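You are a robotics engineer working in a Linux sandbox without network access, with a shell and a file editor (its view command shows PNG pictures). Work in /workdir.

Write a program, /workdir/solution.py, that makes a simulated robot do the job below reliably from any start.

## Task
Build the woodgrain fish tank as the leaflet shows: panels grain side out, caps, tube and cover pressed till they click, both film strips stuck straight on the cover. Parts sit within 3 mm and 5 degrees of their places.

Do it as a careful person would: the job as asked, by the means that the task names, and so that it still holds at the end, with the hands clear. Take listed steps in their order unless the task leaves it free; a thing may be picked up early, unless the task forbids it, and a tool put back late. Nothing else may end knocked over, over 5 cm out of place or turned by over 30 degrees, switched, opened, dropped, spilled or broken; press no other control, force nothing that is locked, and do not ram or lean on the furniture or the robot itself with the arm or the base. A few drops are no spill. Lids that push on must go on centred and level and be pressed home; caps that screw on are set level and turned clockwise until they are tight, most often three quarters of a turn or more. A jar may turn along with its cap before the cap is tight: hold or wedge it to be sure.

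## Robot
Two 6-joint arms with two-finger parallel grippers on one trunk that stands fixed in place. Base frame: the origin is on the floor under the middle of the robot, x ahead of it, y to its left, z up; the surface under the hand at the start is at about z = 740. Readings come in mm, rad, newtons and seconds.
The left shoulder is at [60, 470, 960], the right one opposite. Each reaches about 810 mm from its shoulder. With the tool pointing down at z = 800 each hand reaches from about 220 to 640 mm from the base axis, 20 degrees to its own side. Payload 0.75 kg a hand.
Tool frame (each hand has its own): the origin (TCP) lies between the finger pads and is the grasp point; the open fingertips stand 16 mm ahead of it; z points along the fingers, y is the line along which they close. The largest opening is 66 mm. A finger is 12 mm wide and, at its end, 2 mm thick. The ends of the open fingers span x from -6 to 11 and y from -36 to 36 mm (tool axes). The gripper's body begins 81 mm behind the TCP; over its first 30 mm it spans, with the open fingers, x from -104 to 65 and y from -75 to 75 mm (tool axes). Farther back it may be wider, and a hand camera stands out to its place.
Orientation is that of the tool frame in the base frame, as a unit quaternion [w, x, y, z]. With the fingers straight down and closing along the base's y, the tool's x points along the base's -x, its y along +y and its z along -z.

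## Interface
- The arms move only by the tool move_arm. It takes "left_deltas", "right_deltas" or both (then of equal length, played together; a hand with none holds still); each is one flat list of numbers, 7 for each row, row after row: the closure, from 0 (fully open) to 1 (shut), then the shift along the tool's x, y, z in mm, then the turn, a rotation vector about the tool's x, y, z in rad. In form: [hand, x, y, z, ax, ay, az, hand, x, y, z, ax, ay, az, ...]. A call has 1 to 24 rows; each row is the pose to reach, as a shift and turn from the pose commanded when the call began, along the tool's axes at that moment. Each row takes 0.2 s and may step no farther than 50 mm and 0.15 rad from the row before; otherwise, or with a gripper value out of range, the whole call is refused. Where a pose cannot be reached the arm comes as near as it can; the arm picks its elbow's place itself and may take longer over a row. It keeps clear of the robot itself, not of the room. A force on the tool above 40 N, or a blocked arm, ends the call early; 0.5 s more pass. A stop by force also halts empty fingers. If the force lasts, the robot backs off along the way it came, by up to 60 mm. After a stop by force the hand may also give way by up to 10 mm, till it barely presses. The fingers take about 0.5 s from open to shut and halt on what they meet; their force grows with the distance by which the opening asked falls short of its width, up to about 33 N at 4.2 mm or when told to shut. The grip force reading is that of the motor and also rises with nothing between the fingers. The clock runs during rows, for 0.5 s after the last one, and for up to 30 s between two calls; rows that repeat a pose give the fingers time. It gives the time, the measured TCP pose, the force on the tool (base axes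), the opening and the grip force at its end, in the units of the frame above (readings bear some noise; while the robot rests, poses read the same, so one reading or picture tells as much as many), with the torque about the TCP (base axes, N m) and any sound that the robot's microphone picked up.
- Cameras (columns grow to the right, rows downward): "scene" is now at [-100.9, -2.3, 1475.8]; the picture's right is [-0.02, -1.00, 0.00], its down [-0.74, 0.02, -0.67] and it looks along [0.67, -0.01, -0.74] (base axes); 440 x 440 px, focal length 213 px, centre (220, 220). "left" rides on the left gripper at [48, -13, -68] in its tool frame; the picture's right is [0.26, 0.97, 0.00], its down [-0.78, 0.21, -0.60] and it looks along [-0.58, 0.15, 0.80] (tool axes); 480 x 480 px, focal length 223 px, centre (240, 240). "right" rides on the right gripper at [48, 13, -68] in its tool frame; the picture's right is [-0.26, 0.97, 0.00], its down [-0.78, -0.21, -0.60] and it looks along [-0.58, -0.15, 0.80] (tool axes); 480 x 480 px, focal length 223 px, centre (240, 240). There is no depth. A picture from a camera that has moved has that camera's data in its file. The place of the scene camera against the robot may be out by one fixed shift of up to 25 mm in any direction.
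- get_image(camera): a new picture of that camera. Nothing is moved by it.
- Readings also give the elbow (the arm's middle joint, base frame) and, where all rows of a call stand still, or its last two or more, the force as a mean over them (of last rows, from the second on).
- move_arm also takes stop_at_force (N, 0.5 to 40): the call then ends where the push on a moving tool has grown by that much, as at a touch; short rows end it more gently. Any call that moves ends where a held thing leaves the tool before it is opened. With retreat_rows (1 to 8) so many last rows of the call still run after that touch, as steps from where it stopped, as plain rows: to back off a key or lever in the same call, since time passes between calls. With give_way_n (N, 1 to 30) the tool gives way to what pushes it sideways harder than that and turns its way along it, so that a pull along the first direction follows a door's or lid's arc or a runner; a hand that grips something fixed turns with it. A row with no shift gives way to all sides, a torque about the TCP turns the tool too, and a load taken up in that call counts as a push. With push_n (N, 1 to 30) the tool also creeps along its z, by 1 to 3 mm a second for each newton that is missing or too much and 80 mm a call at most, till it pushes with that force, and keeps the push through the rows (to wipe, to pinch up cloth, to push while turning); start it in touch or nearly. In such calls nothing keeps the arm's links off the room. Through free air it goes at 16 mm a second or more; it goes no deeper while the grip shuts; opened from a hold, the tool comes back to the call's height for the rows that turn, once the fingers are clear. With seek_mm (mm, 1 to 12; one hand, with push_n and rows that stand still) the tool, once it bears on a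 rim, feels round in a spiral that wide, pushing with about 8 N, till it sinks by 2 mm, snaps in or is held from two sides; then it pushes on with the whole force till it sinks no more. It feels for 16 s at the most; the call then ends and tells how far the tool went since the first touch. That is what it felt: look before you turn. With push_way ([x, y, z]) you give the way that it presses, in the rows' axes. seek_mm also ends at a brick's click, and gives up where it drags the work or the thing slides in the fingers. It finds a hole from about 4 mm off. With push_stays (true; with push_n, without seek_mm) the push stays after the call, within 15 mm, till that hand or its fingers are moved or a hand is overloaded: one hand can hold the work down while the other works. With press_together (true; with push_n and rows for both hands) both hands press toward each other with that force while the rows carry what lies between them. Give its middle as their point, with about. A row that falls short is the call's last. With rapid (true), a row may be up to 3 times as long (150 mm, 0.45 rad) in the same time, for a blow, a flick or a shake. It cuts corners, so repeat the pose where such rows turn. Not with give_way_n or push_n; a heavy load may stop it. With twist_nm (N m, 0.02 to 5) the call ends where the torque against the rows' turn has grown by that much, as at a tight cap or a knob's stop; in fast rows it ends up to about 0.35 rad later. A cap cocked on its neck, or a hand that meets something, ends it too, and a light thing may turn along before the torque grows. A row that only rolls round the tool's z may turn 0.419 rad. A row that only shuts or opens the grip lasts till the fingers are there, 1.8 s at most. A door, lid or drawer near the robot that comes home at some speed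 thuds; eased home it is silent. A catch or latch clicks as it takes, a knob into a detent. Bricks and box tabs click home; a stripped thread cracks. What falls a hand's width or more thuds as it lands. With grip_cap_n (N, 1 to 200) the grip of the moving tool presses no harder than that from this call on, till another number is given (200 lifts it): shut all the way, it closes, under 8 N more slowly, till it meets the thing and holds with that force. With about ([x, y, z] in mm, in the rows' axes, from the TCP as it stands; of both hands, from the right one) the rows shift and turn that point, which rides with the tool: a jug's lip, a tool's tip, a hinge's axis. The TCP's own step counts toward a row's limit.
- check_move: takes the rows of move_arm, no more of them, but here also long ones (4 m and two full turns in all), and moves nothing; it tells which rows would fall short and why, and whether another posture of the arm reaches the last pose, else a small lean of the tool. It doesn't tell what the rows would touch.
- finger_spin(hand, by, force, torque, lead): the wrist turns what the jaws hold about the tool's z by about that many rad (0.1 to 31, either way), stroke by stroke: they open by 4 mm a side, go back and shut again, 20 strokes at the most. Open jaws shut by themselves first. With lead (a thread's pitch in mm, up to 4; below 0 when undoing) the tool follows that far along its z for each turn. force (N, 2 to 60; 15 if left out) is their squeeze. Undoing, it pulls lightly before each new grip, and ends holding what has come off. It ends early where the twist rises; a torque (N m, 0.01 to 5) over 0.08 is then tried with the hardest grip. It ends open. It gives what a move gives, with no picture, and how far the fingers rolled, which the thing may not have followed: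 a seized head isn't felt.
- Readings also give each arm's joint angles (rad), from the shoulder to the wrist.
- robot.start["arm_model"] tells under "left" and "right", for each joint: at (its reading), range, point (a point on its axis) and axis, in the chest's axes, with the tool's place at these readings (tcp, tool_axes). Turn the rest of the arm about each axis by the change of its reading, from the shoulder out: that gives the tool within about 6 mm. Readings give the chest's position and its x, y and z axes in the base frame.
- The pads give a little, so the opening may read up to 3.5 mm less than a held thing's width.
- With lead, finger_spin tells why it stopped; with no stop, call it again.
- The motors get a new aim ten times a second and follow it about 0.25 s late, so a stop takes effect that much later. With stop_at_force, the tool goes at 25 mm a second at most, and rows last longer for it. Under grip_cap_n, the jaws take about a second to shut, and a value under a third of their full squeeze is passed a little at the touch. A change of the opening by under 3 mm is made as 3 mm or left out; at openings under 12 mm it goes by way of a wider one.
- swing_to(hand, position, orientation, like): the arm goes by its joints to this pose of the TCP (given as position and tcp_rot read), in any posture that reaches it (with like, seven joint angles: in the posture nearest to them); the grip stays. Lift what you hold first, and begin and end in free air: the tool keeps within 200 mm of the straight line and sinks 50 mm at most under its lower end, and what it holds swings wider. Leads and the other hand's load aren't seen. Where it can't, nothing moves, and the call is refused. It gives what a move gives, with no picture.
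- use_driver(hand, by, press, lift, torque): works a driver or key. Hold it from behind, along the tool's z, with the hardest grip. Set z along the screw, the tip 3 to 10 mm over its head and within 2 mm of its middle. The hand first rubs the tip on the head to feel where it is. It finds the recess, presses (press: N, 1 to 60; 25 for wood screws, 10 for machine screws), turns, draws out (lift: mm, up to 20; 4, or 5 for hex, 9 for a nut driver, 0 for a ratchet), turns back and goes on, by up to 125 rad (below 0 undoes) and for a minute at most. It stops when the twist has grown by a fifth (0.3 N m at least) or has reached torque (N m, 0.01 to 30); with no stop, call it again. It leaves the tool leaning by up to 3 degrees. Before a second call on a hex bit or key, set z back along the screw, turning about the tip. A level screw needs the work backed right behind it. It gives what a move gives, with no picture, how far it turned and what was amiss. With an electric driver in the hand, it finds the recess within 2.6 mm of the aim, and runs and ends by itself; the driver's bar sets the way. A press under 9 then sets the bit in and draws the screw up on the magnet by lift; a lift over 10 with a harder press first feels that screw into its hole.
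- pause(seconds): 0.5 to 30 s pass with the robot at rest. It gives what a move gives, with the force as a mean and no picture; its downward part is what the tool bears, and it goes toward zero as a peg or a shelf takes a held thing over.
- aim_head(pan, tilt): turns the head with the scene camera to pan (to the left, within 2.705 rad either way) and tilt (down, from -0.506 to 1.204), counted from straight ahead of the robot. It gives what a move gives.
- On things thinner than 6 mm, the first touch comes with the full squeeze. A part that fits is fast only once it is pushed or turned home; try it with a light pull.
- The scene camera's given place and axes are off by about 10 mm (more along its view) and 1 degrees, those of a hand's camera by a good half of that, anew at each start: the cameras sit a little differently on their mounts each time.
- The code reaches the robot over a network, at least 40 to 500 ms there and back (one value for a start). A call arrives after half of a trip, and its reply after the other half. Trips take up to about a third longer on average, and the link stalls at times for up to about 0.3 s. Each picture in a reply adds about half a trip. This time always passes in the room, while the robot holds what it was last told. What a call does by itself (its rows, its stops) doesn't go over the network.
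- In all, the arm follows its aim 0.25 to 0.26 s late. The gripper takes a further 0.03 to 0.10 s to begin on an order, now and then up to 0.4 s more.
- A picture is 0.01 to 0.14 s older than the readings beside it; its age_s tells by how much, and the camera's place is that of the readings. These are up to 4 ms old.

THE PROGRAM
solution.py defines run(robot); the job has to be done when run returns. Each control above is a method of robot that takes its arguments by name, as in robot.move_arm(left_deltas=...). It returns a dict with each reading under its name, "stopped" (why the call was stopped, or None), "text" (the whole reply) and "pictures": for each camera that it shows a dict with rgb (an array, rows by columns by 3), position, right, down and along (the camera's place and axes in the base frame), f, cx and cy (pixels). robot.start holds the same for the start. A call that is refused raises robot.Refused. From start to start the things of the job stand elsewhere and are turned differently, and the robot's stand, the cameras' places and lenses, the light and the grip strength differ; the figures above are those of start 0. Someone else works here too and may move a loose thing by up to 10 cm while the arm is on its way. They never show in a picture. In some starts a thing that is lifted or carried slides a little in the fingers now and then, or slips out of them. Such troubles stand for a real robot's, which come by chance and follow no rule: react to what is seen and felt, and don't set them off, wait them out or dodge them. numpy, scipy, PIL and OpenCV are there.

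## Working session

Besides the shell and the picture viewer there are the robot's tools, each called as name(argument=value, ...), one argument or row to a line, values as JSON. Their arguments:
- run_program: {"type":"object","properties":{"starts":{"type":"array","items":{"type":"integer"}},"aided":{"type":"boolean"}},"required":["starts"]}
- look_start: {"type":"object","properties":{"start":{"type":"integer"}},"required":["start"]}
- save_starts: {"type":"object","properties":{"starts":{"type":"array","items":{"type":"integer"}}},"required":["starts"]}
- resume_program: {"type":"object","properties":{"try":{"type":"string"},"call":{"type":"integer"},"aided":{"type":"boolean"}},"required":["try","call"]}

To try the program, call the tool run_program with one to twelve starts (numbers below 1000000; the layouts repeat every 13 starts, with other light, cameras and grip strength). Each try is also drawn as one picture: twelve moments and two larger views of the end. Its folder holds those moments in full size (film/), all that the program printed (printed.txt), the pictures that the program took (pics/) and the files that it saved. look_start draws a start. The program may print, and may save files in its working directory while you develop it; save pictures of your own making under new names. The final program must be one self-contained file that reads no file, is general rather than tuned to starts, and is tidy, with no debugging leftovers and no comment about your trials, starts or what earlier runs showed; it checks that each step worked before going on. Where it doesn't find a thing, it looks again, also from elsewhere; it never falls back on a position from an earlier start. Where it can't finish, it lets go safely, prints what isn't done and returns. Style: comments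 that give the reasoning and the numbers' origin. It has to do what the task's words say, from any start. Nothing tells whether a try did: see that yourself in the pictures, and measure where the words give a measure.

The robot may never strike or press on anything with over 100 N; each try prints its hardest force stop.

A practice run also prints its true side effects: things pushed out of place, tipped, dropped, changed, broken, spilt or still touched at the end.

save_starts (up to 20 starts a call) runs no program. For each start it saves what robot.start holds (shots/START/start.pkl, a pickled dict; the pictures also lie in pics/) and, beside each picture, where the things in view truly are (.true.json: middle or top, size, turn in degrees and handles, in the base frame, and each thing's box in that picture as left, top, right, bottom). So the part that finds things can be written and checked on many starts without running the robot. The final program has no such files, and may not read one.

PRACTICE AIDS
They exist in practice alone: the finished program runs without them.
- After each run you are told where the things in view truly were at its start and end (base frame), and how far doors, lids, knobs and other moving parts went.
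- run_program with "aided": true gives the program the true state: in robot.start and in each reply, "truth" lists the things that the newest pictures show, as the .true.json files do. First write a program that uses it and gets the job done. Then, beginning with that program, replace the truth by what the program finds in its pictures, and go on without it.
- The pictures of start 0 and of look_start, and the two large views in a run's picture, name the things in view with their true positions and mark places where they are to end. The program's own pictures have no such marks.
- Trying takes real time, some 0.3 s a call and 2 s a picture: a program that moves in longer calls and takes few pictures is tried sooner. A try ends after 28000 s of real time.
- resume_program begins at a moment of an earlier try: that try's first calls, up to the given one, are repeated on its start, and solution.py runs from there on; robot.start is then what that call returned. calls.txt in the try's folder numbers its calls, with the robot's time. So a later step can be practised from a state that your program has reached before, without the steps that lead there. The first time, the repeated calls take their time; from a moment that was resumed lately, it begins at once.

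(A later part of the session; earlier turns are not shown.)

```bash
cd /workdir && cat src/75_film.py exp/e5.py && cat dev/mk.sh dev/log.py
```

```text
# ----------------------------------------------------------------------------
# The film strips. Each hand pinches one overhanging end by its faces.
# ----------------------------------------------------------------------------

FOLD, TAB, BITE = 66.0, 22.0, 13.0  # where an end bends, its length from there, and how much of it the pads take


def end_frame(side, bend, slack=0.0):
    """A frame in an end of the strip, bent up by so many degrees; its y points outward."""
    return turn(2, np.pi * (side == "right")) @ shift(y=FOLD - slack) @ turn(0, bend * DEG) @ shift(y=TAB)


def end_grasp(slant, way_round):
    return shift(y=-BITE / 2) @ turn(2, slant * DEG) @ turn(0, np.pi / 2) @ turn(2, way_round * DEG) @ shift(z=BITE / 2 - 16)


def blend(a, b, share):
    """So far from one pose to another, with the origin on a straight line."""
    way = untwist(inv(a) @ b)
    return a @ twist(way * share)


class Finisher(Builder):
    def glide(self, poses, speed, free=False):
        """Both hands through their lists of poses, in step."""
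        paths = {arm: arm.solve(np.array([blend(a, b, share) for a, b in zip([arm.tool.pose, *goals], goals)
                                          for share in np.linspace(0, 1, 9)[1:]])) for arm, goals in poses.items()}
        require(all(np.isfinite(arm.strain(path)).all() for arm, path in paths.items()), "out of reach")
        require(self.rig.follow(paths, speed, free), "stopped on the way")

    def taking(self, strip, arm, grasp):
        """The hand's poses: above, beside the end, with the lower finger under it, and holding it."""
        out = strip.pose[:3, 1] * SIDE[arm.side]
        held = strip.pose @ end_frame(arm.side, 38) @ grasp
        return [shift(*(a * out + z * EZ)) @ held for a, z in ((25, 40), (22, -10), (-2.5, -10), (0, 0))]

    def laying(self, place, arm, grasp, above=0.0, slack=0.0):
        return place @ shift(z=above) @ end_frame(arm.side, 30, slack) @ grasp

    def choose_end_grasp(self, strip, place, arm):
        room = Room([item for part in (None,) for item in standing(self.bench, strip)])
        for slant, way_round in itertools.product((0, -10, 10, -20, 20, -30, 30), (0, 180)):
            grasp = end_grasp(slant, way_round)
            if (all(room.admits_arm(arm, arm.solve(pose), 24) for pose in self.taking(strip, arm, grasp))
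                    and all(room.admits_arm(arm, arm.solve(self.laying(place, arm, grasp, z)), 0) for z in (2, 50))):
                return grasp
        raise Trouble("no room for a hand at the film strip's end")


def film_places(cover):
    """The middles of the cover's flat top and of its slope."""
    return cover.pose @ shift(11, 0, 30.5), cover.pose @ shift(-17, 0, 19) @ turn(1, -np.pi / 4) @ shift(z=0.5)


def run(robot):
    h=builder(robot,Finisher); b,rig=h.bench,h.rig; arms=rig.arms
    def see(tag,cams=None):
        for c in cams or (rig.left.camera,rig.right.camera): h.look(c)
        dbg(tag,[(a.width,a.force) for a in arms],[(t['name'][-5:],t['centre'],t['size'],t['yaw'],t['tilt']) for t in robot.truth if 'strip' in t['name'] or 'cover' in t['name']])
    h.make_way_for(rig.left); h.make_way_for(rig.right)
    strip=b.strips[0]; place=lambda: film_places(b.cover)[0]
    G={a:h.choose_end_grasp(strip,place(),a) for a in arms}
    rig.grip({a:24. for a in arms})
    for a in arms: h.travel(a,a.solve(h.taking(strip,a,G[a])[0]))
    see('above')
    h.glide({a:h.taking(strip,a,G[a])[1:2] for a in arms},60,True); see('beside')
    h.glide({a:h.taking(strip,a,G[a])[2:3] for a in arms},30,True); see('under')
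    strip.found=False
    h.glide({a:h.taking(strip,a,G[a])[3:] for a in arms},20)
    rig.grip({a:0. for a in arms}); see('shut')
    P=strip.pose
    h.glide({a:[h.laying(P,a,G[a],40,2.5)] for a in arms},40); see('lifted')
    top=place()@shift(z=40); up=shift(z=top[2,3]-P[2,3])@P
    h.glide({a:[h.laying(Q,a,G[a],0,2.5) for Q in (up,top)] for a in arms},80,True); see('over'); checkpoint(h,G=[G[a] for a in arms])
    h.glide({a:[h.laying(place(),a,G[a],20,1)] for a in arms},30,True); see('near')
    h.glide({a:[h.laying(place(),a,G[a],1,0.5)] for a in arms},15); see('down')
    rig.grip({rig.left:6.}); see('left open')
    h.glide({rig.left:[rig.left.tool.pose@shift(z=-30)]},15); see('left out')
    rig.grip({rig.right:6.})
    h.glide({rig.right:[rig.right.tool.pose@shift(z=-30)]},15); see('right out')
#!/bin/bash
# mk.sh [experiment file]: development build; mk.sh final: the finished program
cd /workdir
if [ "$1" = final ]; then cat src/*.py > solution.py; else cat src/*.py dev/log.py "$@" > solution.py; echo 'run=spied(run)' >> solution.py; fi
python3 -c "compile(open('solution.py').read(),'solution.py','exec')" && wc -l solution.py
# ---- development only ----
import pickle, time, traceback, sys
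np.set_printoptions(precision=1, suppress=True, linewidth=200)
LOG=[]; OUT=open('dbg.txt','w')
def dbg(*a): print(f'[{len(LOG)}]',*a,file=OUT,flush=True)
def s6(T): return untwist(T)*[1,1,1,1/DEG,1/DEG,1/DEG]
class Spy:
    def __init__(s,r): s.r=r; s.start=r.start; s.Refused=r.Refused; s.truth=r.start.get('truth'); s.t=0
    def __getattr__(s,n):
        def f(**kw):
            t=time.time(); rep=getattr(s.r,n)(**kw); s.t+=time.time()-t
            if rep.get('truth'): s.truth=rep['truth']
            LOG.append(dict(name=n,kw=kw,rep=dict(rep)))
            extra=[l for l in rep['text'].split('\n') if l and not l.startswith(('clock','left_','right_','chest','head pan','left joints','right joints'))]
            if n!='get_image' and (extra or rep.get('stopped')): dbg('  >>',rep.get('stopped'),'|',' / '.join(extra)[:300])
            return rep
        return f
def note(**kw): LOG[-1].update(kw)
def snapshot(w): return [(w.nodes.index(n.parent) if n.parent else None,n.local.copy(),getattr(n,'joints',None),n.found) for n in w.nodes]
_fit=World.fit
def fit(w,view,bodies,*a,**k):
    e=view.entry if view.hands is None else None
    if e is not None and 'before' not in e: e['before']=(w.cov.astype(np.float32),snapshot(w))
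    s=_fit(w,view,bodies,*a,**k)
    if e is not None: e['after']=snapshot(w)
    return s
World.fit=fit
_vi=View.__init__
def vi(v,*a): _vi(v,*a); v.entry=LOG[-1] if LOG and LOG[-1]['name']=='get_image' else None
View.__init__=vi
_look=Scout.look
def look(s,camera,*a,**k):
    v=_look(s,camera,*a,**k); v.entry['after']=snapshot(s.bench); sh,n=tally(v.supports.values())
    dbg(f'  look {camera.name[0]} {sh:.2f}/{n:.0f}',*[f"{b.name}{'*' if b.hand else ''}{'' if b.found else '(LOST)'} {x[0]:.2f}/{x[1]:.0f}" for b,x in v.supports.items() if (x[1]>7 and x[0]<.7) or not b.found or (b.hand and b.name!='finger')])
    return v
Scout.look=look
def traced(cls,name,fmt=None):
    f=getattr(cls,name) if cls else globals()[name]
    def g(*a,**k):
        if not fmt: dbg(name,*[getattr(x,'name',None) or x.side for x in a if isinstance(x,(Node,Arm))]); return f(*a,**k)
        t=time.time(); r=f(*a,**k); dbg(name,fmt(r,*a),f'{time.time()-t:.0f}s' if time.time()-t>2 else ''); return r
    setattr(cls,name,g) if cls else globals().__setitem__(name,g)
traced(None,'find',lambda r,p,s:f'{p.name} {p.found} {s6(p.local).round()}')
traced(None,'plan_route',lambda r,p,*a:p.name+' '+' + '.join(f'{l.arm.side} {l.cost:.1f} at {l.grasp.pose[:3,3].round()} dir {l.grasp.pose[:3,2]} to {l.goal[:3,3].round()}' for l in r or []))
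for _n in ('search','pick','slide','hand_over','set_down','insert'): traced(Builder,_n)
traced(None,'height',lambda r,p,s:f'{r:.1f} at {s6(inv(s.host.pose@s.pose)@p.pose)} +-{uncertainty(p,s.host,p.world.cov):.1f}')
traced(Builder,'push',lambda r,s,a,f,*m:f'{f} tip {apply(a.tool.pose,TIP)} force {a.force}')
_ins=Builder.insert
def ins(s,a,seat): p=a.held; _ins(s,a,seat); dbg('SEATED',s6(inv(seat.host.pose@seat.pose)@p.pose))
Builder.insert=ins
_cm=Rig.command
def cm(s,tracks,**k): r=_cm(s,tracks,**k); note(aims={a.side:(a.aim,a.tool.joints) for a in tracks}); return r
Rig.command=cm
traced(Builder,'clasp',lambda r,s,a,p,g:f'{r} width {a.width} off {s6(p.local@g.pose)}')
_tr=Trouble.__init__
def tr(s,*a): _tr(s,*a); dbg('TROUBLE',*a)
Trouble.__init__=tr
def checkpoint(h,**more):
    w=h.bench; ix=lambda n: None if n is None else w.nodes.index(n)
    pickle.dump(dict(start=h.first,cov=w.cov,snap=snapshot(w),seated=[p.seated for p in w.parts],more=more,
        arms=[(a.aim,a.opening,ix(a.held),a.grasp and tuple(a.grasp),a.friction.state,a.friction.cov) for a in h.rig.arms]),open(f'ck{len(LOG)}.pkl','wb')); dbg('checkpoint')
def builder(robot,cls=None):
    """a new one, or after resume_program the one of the checkpoint named in dev/resume.txt"""
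    cls=cls or Builder
    if robot.start['clock']==0: h=cls(robot); h.first=dict(robot.start); h.more={}; return h
    import glob
    now=robot.start
    for f in open('/workdir/dev/resume.txt').read().split():
        C=pickle.load(open('/workdir/runs/'+f,'rb'))
        if all(np.abs(q-read_joints(s,now)).max()<2e-3 for s,q in zip(SIDE,[x[2] for x in C['snap'] if x[2] is not None])): break
    else: raise Exception('no checkpoint fits')
    robot.start=C['start']; h=cls(robot); h.first=C['start']; w=h.bench; w.cov=C['cov']; h.more=C['more']
    LOG.extend(dict(name='old',rep={}) for _ in range(int(f.split('ck')[-1][:-4])))
    for n,(par,loc,q,found) in zip(w.nodes,C['snap']):
        n.parent=None if par is None else w.nodes[par]; n.local=loc; n.found=found
        if q is not None: n.joints=q; n.weights=n.basis(q)
    for p,s in zip(w.parts,C['seated']): p.seated=s
    for a,(a.aim,a.opening,held,g,a.friction.state,a.friction.cov) in zip(h.rig.arms,C['arms']): a.held=None if held is None else w.nodes[held]; a.grasp=g and Grasp(*g)
    h.rig.take(now); return h
def spied(f):
    def run(robot):
        r=Spy(robot); t=time.time()
        try: f(r)
        except Exception: print(traceback.format_exc()[-120:]); dbg(traceback.format_exc())
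        finally:
            pickle.dump(dict(start=dict(robot.start),log=LOG),open('log.pkl','wb'))
            print('calls',len(LOG),'pics',sum(l['name']=='get_image' for l in LOG),'real',round(time.time()-t),'in calls',round(r.t))
    return run
```

```bash
cd /workdir && cat src/10_geom.py src/20_shapes.py src/25_parts.py
```

```text
import collections
import copy
import functools
import itertools
import re

import cv2
import numpy as np
from scipy import ndimage
from scipy.optimize import linprog
from scipy.spatial import ConvexHull
from scipy.spatial.transform import Rotation

DEG = np.pi / 180
EX, EY, EZ = np.eye(3)


# ----------------------------------------------------------------------------
# Poses (4 x 4 matrices, mm) and twists (shift, then rotation vector)
# ----------------------------------------------------------------------------

def unit(v):
    v = np.asarray(v, float)
    return v / (np.linalg.norm(v, axis=-1, keepdims=True) + 1e-12)


def shift(x=0.0, y=0.0, z=0.0):
    T = np.eye(4)
    T[:3, 3] = x, y, z
    return T


def turn(axis, angle):
    """A turn about axis 0, 1 or 2."""
    i, j = (axis + 1) % 3, (axis + 2) % 3
    T = np.eye(4)
    T[i, i] = T[j, j] = np.cos(angle)
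    T[j, i] = np.sin(angle)
    T[i, j] = -T[j, i]
    return T


def inv(T):
    out = np.eye(4)
    out[:3, :3] = T[:3, :3].T
    out[:3, 3] = -T[:3, :3].T @ T[:3, 3]
    return out


def apply(T, points):
    return np.asarray(points, float) @ T[:3, :3].T + T[:3, 3]


def twist(v):
    T = shift(*v[:3])
    T[:3, :3] = cv2.Rodrigues(np.array(v[3:], float))[0]
    return T


def untwist(T):
    return np.r_[T[:3, 3], Rotation.from_matrix(T[:3, :3]).as_rotvec()]


def adjoint(T):
    """Turns a small twist in the frame T into one about the base's origin."""
    A = np.zeros((6, 6))
    A[:3, :3] = A[3:, 3:] = T[:3, :3]
    A[:3, 3:] = np.cross(T[:3, 3], T[:3, :3].T).T
    return A


def yaw_of(T):
    return np.arctan2(T[1, 0] - T[0, 1], T[0, 0] + T[1, 1])


def wrap(angle):
    return (angle + np.pi) % (2 * np.pi) - np.pi


# ----------------------------------------------------------------------------
# Kinematics. The lengths are the distances between the joints' points in
# robot.start["arm_model"]; its third joint is a dummy and is left out.
# ----------------------------------------------------------------------------

SIDE = {"left": 1, "right": -1}
UPPER_ARM = np.array([59.55, 0.0, 300.0])
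FOREARM, HAND = 300.0, 199.75


def shoulder(side):
    return np.array([60.0, 470.0 * SIDE[side], 960.0])


def chain(side, q):
    """The tool's pose, and each joint's axis and a point on it."""
    s = SIDE[side]
    upper = shift(*shoulder(side)) @ turn(2, -s * q[0]) @ turn(1, q[1])
    fore = upper @ shift(*UPPER_ARM) @ turn(1, q[2])
    wrist = fore @ shift(z=FOREARM) @ turn(2, -s * q[3]) @ turn(1, q[4])
    tool = wrist @ turn(2, -s * q[5]) @ shift(z=HAND)
    axes = np.array([-s * EZ, upper[:3, 1], fore[:3, 1], -s * fore[:3, 2], wrist[:3, 1], -s * wrist[:3, 2]])
    points = np.array([T[:3, 3] for T in (upper, upper, fore, wrist, wrist, wrist)])
    return tool, axes, points


def forward(side, q):
    return chain(side, q)[0]


def jacobian(side, q, about=None):
    """Shift of a point (the TCP if none is given) and turn, in base axes, per joint."""
    tool, axes, points = chain(side, q)
    about = tool[:3, 3] if about is None else about
    return np.vstack([np.cross(axes, about - points).T, axes.T])


def inverse(side, T):
    """Joint angles (elbow up, wrist bent down) for one pose or a stack of poses.

    A pose out of reach gives the stretched arm, which no joint limit used here admits."""
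    s = SIDE[side]
    w = T[..., :3, 3] - HAND * T[..., :3, 2] - shoulder(side)
    heading = np.arctan2(w[..., 1], w[..., 0])
    upper, crook = np.linalg.norm(UPPER_ARM), np.arctan2(UPPER_ARM[0], UPPER_ARM[2])
    bend = np.arccos(np.clip(((w * w).sum(-1) - upper ** 2 - FOREARM ** 2) / (2 * upper * FOREARM), -1, 1))
    lean = (np.arctan2(np.hypot(w[..., 0], w[..., 1]), w[..., 2])
            - np.arctan2(FOREARM * np.sin(bend), upper + FOREARM * np.cos(bend)))
    ch, sh, cp, sp = np.cos(heading), np.sin(heading), np.cos(lean + bend), np.sin(lean + bend)
    fore = np.stack([np.stack(axis, -1) for axis in
                     ((ch * cp, sh * cp, -sp), (-sh, ch, 0 * ch), (ch * sp, sh * sp, cp))], -2)
    M = fore @ T[..., :3, :3]
    return np.stack([-s * heading, lean - crook, bend + crook, -s * np.arctan2(M[..., 1, 2], M[..., 0, 2]),
                     np.arccos(np.clip(M[..., 2, 2], -1, 1)), -s * np.arctan2(M[..., 2, 1], -M[..., 2, 0])], -1)


def read_joints(side, reply):
    """The joint readings come in steps of 0.1 degrees (1 mm at the tool); the TCP
    reading is ten times finer, so both are fitted together."""
    q = np.array(reply[side + "_joint angles"], float)[[0, 1, 3, 4, 5, 6]]
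    tool, J = forward(side, q), jacobian(side, q)
    read = Rotation.from_quat(np.roll(reply[side + "_tcp_rot"], -1))
    turned = (read * Rotation.from_matrix(tool[:3, :3]).inv()).as_rotvec()
    mm, rad = 0.05, 0.0006
    A = np.vstack([J[:3] / mm, J[3:] / rad, np.eye(6) / rad])
    b = np.r_[(reply[side + "_position"] - tool[:3, 3]) / mm, turned / rad, np.zeros(6)]
    return q + np.linalg.lstsq(A, b, rcond=None)[0]


# ----------------------------------------------------------------------------
# Shapes: every thing is a few convex pieces, which serve both to predict its
# edges in a picture and to keep the hands off it.
# ----------------------------------------------------------------------------

# Each surface's median RGB in pictures balanced on the board, and the spread of its hue.
COLOURS = {
    "table": ((175, 153, 106), 0.1), "board": ((145, 180, 140), 0.1),
    "dark": ((80, 79, 70), 0.1), "shade": ((33, 34, 28), 0.15),
    "grain": ((220, 150, 90), 0.25), "grain side": ((100, 66, 33), 0.3),
    "pale": ((230, 218, 177), 0.08), "pale side": ((125, 116, 88), 0.08),
    "wood": ((110, 84, 55), 0.2), "white": ((212, 214, 197), 0.1), "silver": ((195, 203, 188), 0.08),
    "gold": ((112, 104, 40), 0.28), "unknown": ((128, 128, 128), 9.0),
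}
COLOUR = {name: i for i, name in enumerate(COLOURS)}


class Piece:
    """A convex solid. `paint` is a colour's name or gives one for a face's normal."""

    def __init__(self, points, paint, creases=False, edges=True, glass=False):
        hull = ConvexHull(np.asarray(points, float))
        planes, face = np.unique(hull.equations.round(4) + 0.0, axis=0, return_inverse=True)
        self.points, self.triangles = hull.points[hull.vertices], hull.points[hull.simplices]
        self.normals, self.offsets = planes[:, :3], planes[:, 3]
        self.colours = np.array([COLOUR[paint(n) if callable(paint) else paint] for n in self.normals])
        self.creases, self.glass = creases, glass
        found = [(*np.delete(hull.simplices[i], k), face[i], face[j])
                 for i, others in enumerate(hull.neighbors) for k, j in enumerate(others)
                 if edges and not glass and i < j and face[i] != face[j]]
        found = np.array(found, int).reshape(-1, 4)
        self.ends, self.faces = hull.points[found[:, :2]], found[:, 2:]


def box(xs, ys, zs, paint, bevel=0.0, **options):
    corners = np.array(list(itertools.product(xs, ys, zs)), float)
    if bevel:
        inward = bevel * np.sign(corners.mean(0) - corners)
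        corners = np.vstack([corners + inward * (1 - axis) for axis in np.eye(3)])
    return Piece(corners, paint, **options)


def lathe(profile, paint, frame=np.eye(4), sides=20, **options):
    """A solid of revolution about z from (radius, height) pairs."""
    angles = np.arange(sides) * 2 * np.pi / sides
    points = [(r * np.cos(a), r * np.sin(a), z) for r, z in profile for a in angles]
    return Piece(apply(frame, points), paint, **options)


def skin(pieces, spacing):
    """Points all over the pieces' surfaces, their corners among them."""
    points = []
    for a, b, c in np.concatenate([piece.triangles for piece in pieces]):
        n = int(np.linalg.norm([a - b, b - c, c - a], axis=1).max() / spacing) + 1
        i, j = np.triu_indices(n + 1)
        points.append(a + np.outer(j / n, b - a) + np.outer(i / n, c - b))
    points = np.vstack([piece.points for piece in pieces] + points)
    return points[np.unique(np.rint(points / spacing), axis=0, return_index=True)[1]]


def span(half, middle=0.0):
    return middle - half, middle + half


def lit(top, side):
    """The light comes from above, so upright faces are darker."""
    return lambda normal: top if normal[2] > 0.5 else side


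BLACK = lit("dark", "shade")


# A thing's frame: the origin under its middle, x away from the robot and y to the
# left when it stands as in the leaflet. Outer sizes are the kit's and the task's;
# the details were measured in close pictures.

def finger_shape(sign):
    """A finger, from its gripping face. The pad can't be seen, and the root only hides things."""
    blade = [(x, y, 13.5) for x in (-0.4, 9.9) for y in (0.1, 0.4)]
    blade += [(-22, 5.9, -48.1), (-22, 25, -48.1), (19.5, 6.2, -36.1), (19.5, 23.3, -36.1)]
    root = [(x, y, z) for x, z in ((19, -34), (26, -42), (28, -50), (25, -58), (-23, -45), (-25, -90), (18, -90))
            for y in (4.5, 24.5 if z > -40 else 29)]
    return [Piece(np.array(blade) * [1, sign, 1], "shade"),
            box(span(6), (0, 2 * sign), (0, 16), "unknown", glass=True),
            Piece(np.array(root) * [1, sign, 1], "unknown", edges=False)]


def palm_shape(side):
    """The fingers' rail, the motor, the block on the back, the camera and the wrist."""
    blocks = (((-30, 29), span(75), (-118, -81)), ((-27, 30), span(20), (-165, -118)),
              ((-104, -27), span(42), (-152, -100)), ((38, 65), span(12, -14 * SIDE[side]), (-88, -63)))
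    return [box(*block, "unknown", edges=False) for block in blocks] + [
        lathe([(38, -235), (38, -160)], "unknown", sides=8, edges=False)]


def forearm_shape():
    """From the wrist back to the elbow."""
    return [lathe([(42, -FOREARM), (42, 0)], "unknown", sides=8, edges=False)]


BOARD = np.array([170.0, 430.0])  # half sizes of the green board
TABLE = -9.0  # the table's top, from the board's


def board_shape():
    return [box(span(BOARD[0]), span(BOARD[1]), (TABLE, 0), lit("board", "table"), creases=True)]


def table_shape():
    """The table, as far as it matters round the board."""
    return [box((-190, 430), (-600, 520), (-50, TABLE), "table", edges=False)]


def platform_shape():
    """What the arms stand on, in the base frame; check_move refuses poses up to x = 182 and z = 836."""
    return [box((-300, 195), span(700), (600, 850), "unknown", glass=True)]


def leaflet_shape():
    """It leans on its stand like a tent."""
    return [Piece([(x, y, z) for x, z in ((-96, 0), (0, 265), (96, 0)) for y in span(210)], "white", edges=False)]


RACK_SLOTS = (-57, -19, 19, 57)


def rack_shape():
    return [box(span(72), span(50), (0, 8), "wood", edges=False)] + [
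        box(span(2.5, x + side), span(50), (8, 18), "wood", edges=False) for x in RACK_SLOTS for side in (-5, 5)]


def block_shape():
    return [box(span(40), span(60), (0, 23.5), "unknown", edges=False)]


def rest_shape():
    return [box(span(18), span(50), (0, 8), "wood", edges=False)] + [
        box(span(4, x), span(4, y), (8, 25), "wood", edges=False) for x in (-13, 13) for y in (-44, 44)]


def strip_shape(droop=2.5):
    """A film strip; its ends droop where they overhang the block."""
    ends = [Piece([(x, side * y, z + face) for x in span(13.5) for y, z in ((66, 0), (88, -droop)) for face in span(0.5)],
                  "grain") for side in (-1, 1)]
    return [box(span(13.5), span(66), span(0.5), "grain"), *ends]


def panel_shape(length):
    """The grain faces -x."""
    def paint(normal):
        return "pale" if normal[2] > 0.5 else "grain side" if normal[0] < -0.5 else "pale side"
    return [box(span(2), span(length / 2), (0, 40), paint, creases=True)]


POSTS = [(67.5 * sx, 107.5 * sy) for sx in (1, -1) for sy in (1, -1)]
FLOOR, POST_TOP = 8.0, 48.0


def plinth_shape():
    """A floor and four posts, each with a peg and with two grooves, 6 mm wide and deep."""
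    pieces = [box(span(75), span(115), (0, FLOOR), BLACK, 1.0)]
    for x, y in POSTS:
        for xs, ys in ((span(6), span(6)), ((-6, -3), (-12, 6)), ((3, 6), (-12, 6)),
                       ((-12, 6), (-6, -3)), ((-12, 6), (3, 6))):
            pieces.append(box(x + np.sign(x) * np.array(xs), y + np.sign(y) * np.array(ys),
                              (FLOOR - 1, POST_TOP), BLACK, 1.0))
        pieces.append(lathe([(2.9, 47), (2.9, 55), (2, 56)], BLACK, shift(x, y), 12))
    return pieces


def tank_shape():
    """Only the black rim shows reliably; the glass is there to be kept clear of."""
    walls = [wall for s in (-1, 1) for wall in (((s * 60, s * 57), span(100)), (span(60), (s * 100, s * 97)))]
    return ([box(*wall, (110, 120), "shade") for wall in walls]
            + [box(*wall, (0, 110), "unknown", glass=True) for wall in walls])


HANDLE, PADS, LAMP = -30.0, 30.0, 35.0  # their places behind the hood's middle


def hood_shape():
    """Lip, plate, handle and reflector; at each end a pad for the cover, a socket and a clip."""
    pieces = [box(span(56), span(96), (0, 5), "shade", edges=False),
              box(span(62), span(102), (4.2, 9), BLACK, 1.2),
              box(span(5.8, HANDLE), span(21.8), (8, 26.7), BLACK, 1.0),
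              box(span(16, PADS), span(66), (8, 9.3), "silver")]
    for s in (-1, 1):
        pieces += [box(span(24, PADS), (s * 69, s * 92), (9, 13), "dark", edges=False),
                   box(span(11, LAMP), (s * 69, s * 78), (12, 31), lit("white", "unknown"), 0.5)]
        pieces += [box(span(2.5, LAMP + x), span(3, s * 58), (8, 25), "unknown", edges=False) for x in span(10.5)]
    return pieces


def cover_shape():
    outline = ((28, 0), (28, 30), (-6, 30), (-28, 8), (-28, 0))
    return [Piece([(x, y, z) for x, z in outline for y in span(95)], BLACK, creases=True)]


def tube_shape():
    """Its origin is the middle of its axis."""
    return [lathe([(radius, first), (radius, last)], paint, turn(0, np.pi / 2), 24)
            for radius, first, last, paint in ((7.5, -58, 58, "white"), (8, 58, 68, "unknown"), (8, -68, -58, "unknown"))]


def cap_shape():
    dome = [(7.6 * np.cos(a), 12 + 7.2 * np.sin(a)) for a in np.array([0, 20, 40, 60, 80]) * DEG]
    return [lathe([(7.1, 0), (7.6, 0.5), *dome], "gold")]
```

```bash
cd /workdir && cat src/30_vision.py
```

```text
# ----------------------------------------------------------------------------
# One Kalman filter holds all that is uncertain: the errors of the arms'
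# readings, the cameras' mounts and the pose of each thing on what carries it.
# Pictures update it through the things' edges. So whatever one picture shows
# together is known well against each other, whatever the readings' errors are.
# ----------------------------------------------------------------------------

class Node:
    """A frame that rides on its parent, with six states for the error of its pose."""

    size, found = 6, True

    def __init__(self, world, name, parent=None, local=np.eye(4), pieces=()):
        self.world, self.name, self.parent, self.pieces = world, name, parent, list(pieces)
        self.local = local.copy()
        self.states = world.enrol(self)

    @property
    def pose(self):
        return self.local if self.parent is None else self.parent.pose @ self.local

    def gain(self):
        """The frame's twist in the base for a change of each state."""
        G = np.zeros((6, len(self.world.cov))) if self.parent is None else self.parent.gain()
        G[:, self.states] = adjoint(self.pose)[:, :self.size]
        return G

    def nudge(self, change):
        self.local = self.local @ twist(change)

    def doubt(self, sigmas, about=np.eye(4)):
        """It may have moved by about so much (mm and degrees, in a frame on it)."""
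        root = adjoint(about) * sigmas * [1, 1, 1, DEG, DEG, DEG]
        self.world.cov[self.states, self.states] += root @ root.T

    def put(self, parent, local, sigmas, about=np.eye(4)):
        """Starts anew from a pose on a parent."""
        self.parent, self.local = parent, local.copy()
        self.world.cov[self.states, :] = self.world.cov[:, self.states] = 0
        self.doubt(sigmas, about)

    def hand_to(self, parent):
        """Changes the carrier, keeping the pose and all that is known of it."""
        F = np.eye(len(self.world.cov))
        F[self.states] = np.linalg.solve(adjoint(self.pose), self.gain() - parent.gain())
        self.parent, self.local = parent, inv(parent.pose) @ self.pose
        self.world.cov = F @ self.world.cov @ F.T

    @property
    def hand(self):
        """The tool that carries it, if any."""
        return self if isinstance(self, Tool) else self.parent and self.parent.hand

    def rides_on(self, other):
        return self is other or (self.parent is not None and self.parent.rides_on(other))


class Fixture(Node):
    """A frame whose pose on its parent is known exactly."""

    size = 0

    def nudge(self, change):
        pass


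class Tool(Node):
    """The true tool frame: the read joint angles plus errors in three groups.

    Six fixed offsets, four sags in proportion to the weight's lever about a
    joint, and six loose angles (play, load) that are renewed as the arm moves.
    The offsets' 0.04 rad each add up to the 2 to 6 degrees that the robot is said to be off."""

    size = 16
    LOOSE = np.array([1.5, 1.5, 2.5, 3, 3, 3.5]) * 1e-3

    def __init__(self, world, side):
        stand = Node(world, side + " shoulder", None, shift(*shoulder(side)))
        stand.doubt([2, 2, 2, 0.4, 0.4, 0])
        super().__init__(world, side + " hand", stand)
        self.side, self.joints, self.local = side, np.zeros(6), np.zeros(self.size)
        self.weights = self.basis(self.joints)
        world.cov[self.states, self.states] = np.diag(np.r_[np.full(6, 0.04), np.full(4, 0.01), self.LOOSE] ** 2)

    def basis(self, q):
        levers = -jacobian(self.side, q, apply(forward(self.side, q), [0, 0, -110]))[2]
        return np.hstack([np.eye(6), np.diag(levers / [1, 500, 300, 100, 100, 1])[:, 1:5], np.eye(6)])

    @property
    def origin(self):
        return self.parent.pose @ shift(*-shoulder(self.side))

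    @property
    def angles(self):
        return self.joints + self.weights @ self.local

    @property
    def pose(self):
        return self.origin @ forward(self.side, self.angles)

    def gain(self):
        G = self.parent.gain()
        G[:, self.states] = jacobian(self.side, self.angles, np.zeros(3)) @ self.weights
        return G

    def nudge(self, change):
        self.local = self.local + change

    def loosen(self, share):
        """Lets so much of what is known of each loose angle lapse."""
        loose = np.arange(self.states.stop - 6, self.states.stop)
        keep = np.sqrt(1 - np.clip(share, 0, 1)) * np.ones(6)
        cov = self.world.cov
        cov[loose, :] *= keep[:, None]
        cov[:, loose] *= keep
        cov[loose, loose] += (1 - keep ** 2) * self.LOOSE ** 2
        self.local = self.local * np.r_[np.ones(self.size - 6), keep]

    def moved_to(self, q):
        self.loosen(1 - np.exp(-np.abs(q - self.joints).max() / 0.3))
        self.joints, self.weights = q, self.basis(q)


class View:
    """A picture and the camera's node."""

    def __init__(self, picture, camera):
        self.camera, self.f = camera, picture["f"]
        self.centre = np.array([picture["cx"], picture["cy"]]) - 0.5
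        self.image = cv2.GaussianBlur(picture["rgb"].astype(np.float32), (0, 0), 0.6)
        self.size = len(self.image)
        self.hands = None  # for a view that is kept: the hands' pieces, where they were in it

    def pixels(self, points):
        """Pixels of points given in the camera's frame."""
        return points[..., :2] / np.maximum(points[..., 2:], 1e-3) * self.f + self.centre

    def rays(self, pixels):
        flat = (pixels - self.centre) / self.f
        return np.concatenate([flat, np.ones_like(flat[..., :1])], -1)

    def inside(self, pixels, border=3):
        return ((pixels > border) & (pixels < self.size - 1 - border)).all(-1)

    def colours(self, pixels):
        grid = pixels.astype(np.float32)
        return cv2.remap(self.image, grid[..., 0], grid[..., 1], cv2.INTER_LINEAR, borderMode=cv2.BORDER_REPLICATE)


# Log RGB to brightness and two hues. The hues weigh more, as shadows leave them alone.
OPPONENT = np.array([[1 / 3, 1 / 3, 1 / 3], [2.5, -2.5, 0], [0.75, 0.75, -1.5]])


def tone(rgb):
    return np.log(np.asarray(rgb, np.float32) + 12) @ OPPONENT.T


TONES = tone([rgb for rgb, _ in COLOURS.values()])
SPREADS = np.array([spread for _, spread in COLOURS.values()])


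def cast(view, placed, pixels):
    """Depth and colour of the first piece on the ray of each pixel."""
    rays = view.rays(pixels)
    depth, colour = np.full(len(rays), np.inf), np.full(len(rays), COLOUR["unknown"])
    for piece, T in placed:
        corners = apply(T, piece.points)
        if piece.glass or corners[:, 2].max() < 5:
            continue
        near = np.arange(len(rays))
        if corners[:, 2].min() > 5:
            spots = view.pixels(corners)
            (left, top), (right, bottom) = spots.min(0), spots.max(0)
            u, v = pixels.T
            near = np.flatnonzero((u >= left) & (u <= right) & (v >= top) & (v <= bottom))
        if not len(near):
            continue
        normals = piece.normals @ T[:3, :3].T
        slope = rays[near] @ normals.T + 1e-12
        reach = (normals @ T[:3, 3] - piece.offsets) / slope
        entries = np.where(slope < 0, reach, -np.inf)
        enter, leave = entries.max(1), np.where(slope > 0, reach, np.inf).min(1)
        hit = (enter < leave) & (enter > 0) & (enter < depth[near])
        depth[near[hit]] = enter[hit]
        colour[near[hit]] = piece.colours[entries[hit].argmax(1)]
    return depth, colour


class Marks:
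    """Points on the edges that a view should show, with the change of tone across each."""

    def __init__(self, view, bodies, others, spacing):
        to_camera = inv(view.camera.pose)
        frames = {body: to_camera @ body.pose for body in [*bodies, *others]}
        ends, owner = [np.zeros((0, 2, 3))], [np.zeros(0, int)]
        for i, body in enumerate(bodies):
            eye = inv(frames[body])[:3, 3]
            for piece in body.pieces:
                front = (piece.normals @ eye + piece.offsets > 0)[piece.faces]
                shown = front.any(1) if piece.creases else front[:, 0] != front[:, 1]
                ends.append(apply(frames[body], piece.ends[shown]))
                owner.append(np.full(shown.sum(), i))
        ends, owner = np.concatenate(ends), np.concatenate(owner)

        # Walk along the edges in fine steps and keep a point every `spacing` pixels.
        way = ends[:, 1] - ends[:, 0]
        counts = np.ceil(np.linalg.norm(way, axis=1) / 0.6).astype(int)
        edge = np.repeat(np.arange(len(ends)), counts)
        step = way[edge] / counts[edge, None]
        points = ends[edge, 0] + step * (np.arange(len(edge)) - (np.cumsum(counts) - counts)[edge] + 0.5)[:, None]
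        pixels = view.pixels(points)
        along = view.pixels(points + step) - pixels
        length = np.linalg.norm(along, axis=1) * (view.inside(pixels) & (points[:, 2] > 15))
        keep = np.flatnonzero(np.diff(np.cumsum(length) // spacing, prepend=0))
        points, pixels, along, owner = points[keep], pixels[keep], unit(along[keep]), owner[edge[keep]]
        across = along[:, ::-1] * [1, -1]

        # An edge counts where nothing hides it and no second one, nearly as strong, runs right beside it.
        probes = pixels + np.array([-1.6, -0.15, 0, 0.15, 1.6])[:, None, None] * across
        placed = [(piece, T) for body, T in frames.items() for piece in body.pieces] + (view.hands or [])
        depth, colour = (a.reshape(5, -1) for a in cast(view, placed, probes.reshape(-1, 2)))
        steps = np.diff(TONES[colour[[0, 1, 3, 4]]], axis=0)
        before, here, after = np.linalg.norm(steps, axis=2)
        keep = ((depth[2] > points[:, 2] - 0.7) & (here > 0.35) & (np.maximum(before, after) < 0.55 * here)
                & (colour != COLOUR["unknown"]).all(0))
        self.view, self.bodies = view, bodies
        self.points, self.pixels, self.along, self.across, self.owner, self.change = (
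            a[keep] for a in (points, pixels, along, across, owner, steps.sum(0)))
        # An edge between two faces of one material may vanish with the light, so missing it tells nothing.
        self.sure = np.linalg.norm(self.change * [0.4, 1, 1], axis=1) > 0.32

    def slopes(self):
        """Pixels across the edge for a change of each state."""
        camera = self.view.camera
        pose, (x, y, z) = camera.pose, self.points.T
        a, b = self.across.T
        push = np.stack([a, b, -(a * x + b * y) / z], 1) * (self.view.f / z)[:, None] @ pose[:3, :3].T
        wrench = np.hstack([push, np.cross(apply(pose, self.points), push)])
        base = camera.gain()
        H = np.zeros((len(wrench), base.shape[1]))
        for i, body in enumerate(self.bodies):
            H[self.owner == i] = wrench[self.owner == i] @ (body.gain() - base)
        return H

    def matches(self, reach):
        """For each pixel within `reach` across each edge: the exact place of a step
        of tone that peaks there, and how well (0 to 1) it suits the expected one."""
        steps = np.arange(-reach - 2, reach + 3)
        line = self.pixels[:, None] + steps[:, None] * self.across[:, None]
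        rgb = sum(self.view.colours(line + k * self.along[:, None]) for k in (-1.3, 0, 1.3)) / 3
        way, size = unit(self.change), np.linalg.norm(self.change, axis=1)[:, None]
        level = (rgb * (way @ OPPONENT / (rgb.mean(1) + 12))[:, None]).sum(2)
        slope = level[:, 2:] - level[:, :-2]
        before, here, after = slope[:, :-2], slope[:, 1:-1], slope[:, 2:]
        place = steps[2:-2] + 0.5 * (after - before) / np.maximum(2 * here - before - after, 1e-6)
        tones = tone(rgb)
        jump = tones[:, 4:] - tones[:, :-4]
        rise = (jump * way[:, None]).sum(2)
        likeness = rise / (np.linalg.norm(jump, axis=2) + 1e-6)
        quality = np.clip((rise - 0.1) / (0.35 * size + 1e-6), 0, 1) * np.clip((likeness - 0.3) / 0.4, 0, 1)
        peak = (here > before) & (here >= after) & (here > 0.03) & self.view.inside(line[:, 2:-2], 1)
        return np.where(peak, place, 0), quality * peak


class World:
    def __init__(self):
        self.nodes, self.cov = [], np.zeros((0, 0))
        self.random = np.random.default_rng(0)

    def enrol(self, node):
        self.nodes.append(node)
        self.cov = np.pad(self.cov, (0, node.size))
        return slice(len(self.cov) - node.size, len(self.cov))

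    def save(self):
        return self.cov.copy(), [(node.parent, node.local) for node in self.nodes]

    def restore(self, saved):
        self.cov = saved[0].copy()
        for node, (parent, local) in zip(self.nodes, saved[1]):
            node.parent, node.local = parent, local

    def nudge(self, change):
        for node in self.nodes:
            node.nudge(change[node.states])

    def solids(self):
        return [node for node in self.nodes if node.pieces and node.found]

    def marks(self, view, bodies, spacing=4.0):
        return Marks(view, bodies, [body for body in self.solids() if view.hands is None or not body.hand], spacing)

    def search(self, marks, moved):
        """The change of the states that lays most edges on suitable steps of tone.

        A cloud of guesses from the filter's own spread is drawn ever tighter round
        the best ones, on scores that are blurred ever less."""
        H = marks.slopes()
        values, vectors = np.linalg.eigh(self.cov)
        root = vectors * np.sqrt(np.maximum(values, 0))
        U, S, Vt = np.linalg.svd(H @ root, full_matrices=False)
        count = int(np.clip((S > np.sqrt(len(H))).sum(), 1, 8))
        U, S, Vt = U[:, :count], S[:count], Vt[:count]
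        spread = S / np.sqrt(len(H))
        if np.linalg.norm(spread) < 1.2:
            return 0 * moved
        # The few edges that lie across the many count for more: they alone fix that direction.
        weights = (U ** 2).sum(1) ** 0.7
        reach = int(np.clip(4 * np.linalg.norm(spread), 8, 60))
        quality, rows, before = marks.matches(reach)[1], np.arange(len(H)), (H @ moved) @ U / S
        guesses = self.random.normal(size=(1500, count)) * np.linspace(0, 1.3, 1500)[:, None]
        for blur in np.geomspace(max(spread[0] / 2.5, 1.5), 1.0, 7):
            ramp = np.arange(-int(2.5 * blur), int(2.5 * blur) + 1)
            scores = ndimage.grey_dilation(np.log(quality + 1e-4), structure=-0.5 * (ramp[None] / blur) ** 2)
            scores = np.pad(np.exp(scores), ((0, 0), (1, 1)))
            at = np.clip(np.rint(guesses @ (U * S).T).astype(int) + reach + 1, 0, 2 * reach + 2)
            total = scores[rows, at] @ weights / weights.sum() - 0.003 * ((guesses + before) ** 2).sum(1)
            best = guesses[np.argsort(-total)[:30]]
            jitter = self.random.normal(size=(600, count)) * np.minimum(blur / spread / np.sqrt(count), 0.6)
            guesses = np.vstack([best, np.tile(best, (20, 1)) + jitter])
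        return root @ Vt.T @ best[0]

    def fit(self, view, bodies):
        """Updates the filter from the edges of these bodies. Gives each one's support:
        the share of its expected edge points that the picture shows, and their number."""
        moved = np.zeros(len(self.cov))
        identity = np.eye(len(moved))
        information = 0 * identity
        # After a large step the marks lie beside other stretches of their edges, so the search is repeated.
        for _ in range(3):
            marks = self.marks(view, bodies, 6.0)
            if len(marks.owner) < 6:
                break
            change = self.search(marks, moved)
            small = np.abs(marks.slopes() @ change).max() < 5
            self.nudge(change)
            moved = moved + change
            if small:
                break
        for widths in ((3.0, 2.5, 2.0, 1.5), (1.5, 1.2, 1.0, 0.8), (0.8, 0.7)):
            marks = self.marks(view, bodies)
            if not len(marks.owner):
                return {body: (0.0, 0) for body in bodies}
            H = marks.slopes()
            place, quality = marks.matches(int(3 * widths[0]) + 1)
            change = 0 * moved
            for width in widths:
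                miss = place - (H @ change)[:, None]
                pull = quality * np.exp(-0.5 * (miss / width) ** 2)
                total = pull.sum(1)
                # Errors along an edge go together, so a point counts as if it were
                # 1.2 pixels off, not the 0.2 that its own noise would give.
                weight = total / (total + 0.2) / max(1.2, width) ** 2
                target = (pull * place).sum(1) / (total + 1e-9) + H @ moved
                information = H.T @ (H * weight[:, None])
                change = np.linalg.solve(identity + self.cov @ information, self.cov @ (H.T @ (weight * target))) - moved
            self.nudge(change)
            moved = moved + change
        cov = np.linalg.solve(identity + self.cov @ information, self.cov)
        self.cov = (cov + cov.T) / 2
        return self.support(view, bodies)

    def support(self, view, bodies, within=1.2):
        marks = self.marks(view, bodies)
        if not len(marks.owner):
            return {body: (0.0, 0) for body in bodies}
        place, quality = marks.matches(int(within) + 1)
        found = ((np.abs(place) < within) & (quality > 0.3)).any(1)
        counts = np.bincount(marks.owner, marks.sure, len(bodies))
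        shares = np.bincount(marks.owner, found & marks.sure, len(bodies)) / np.maximum(counts, 1)
        return {body: (shares[i], counts[i]) for i, body in enumerate(bodies)}
```

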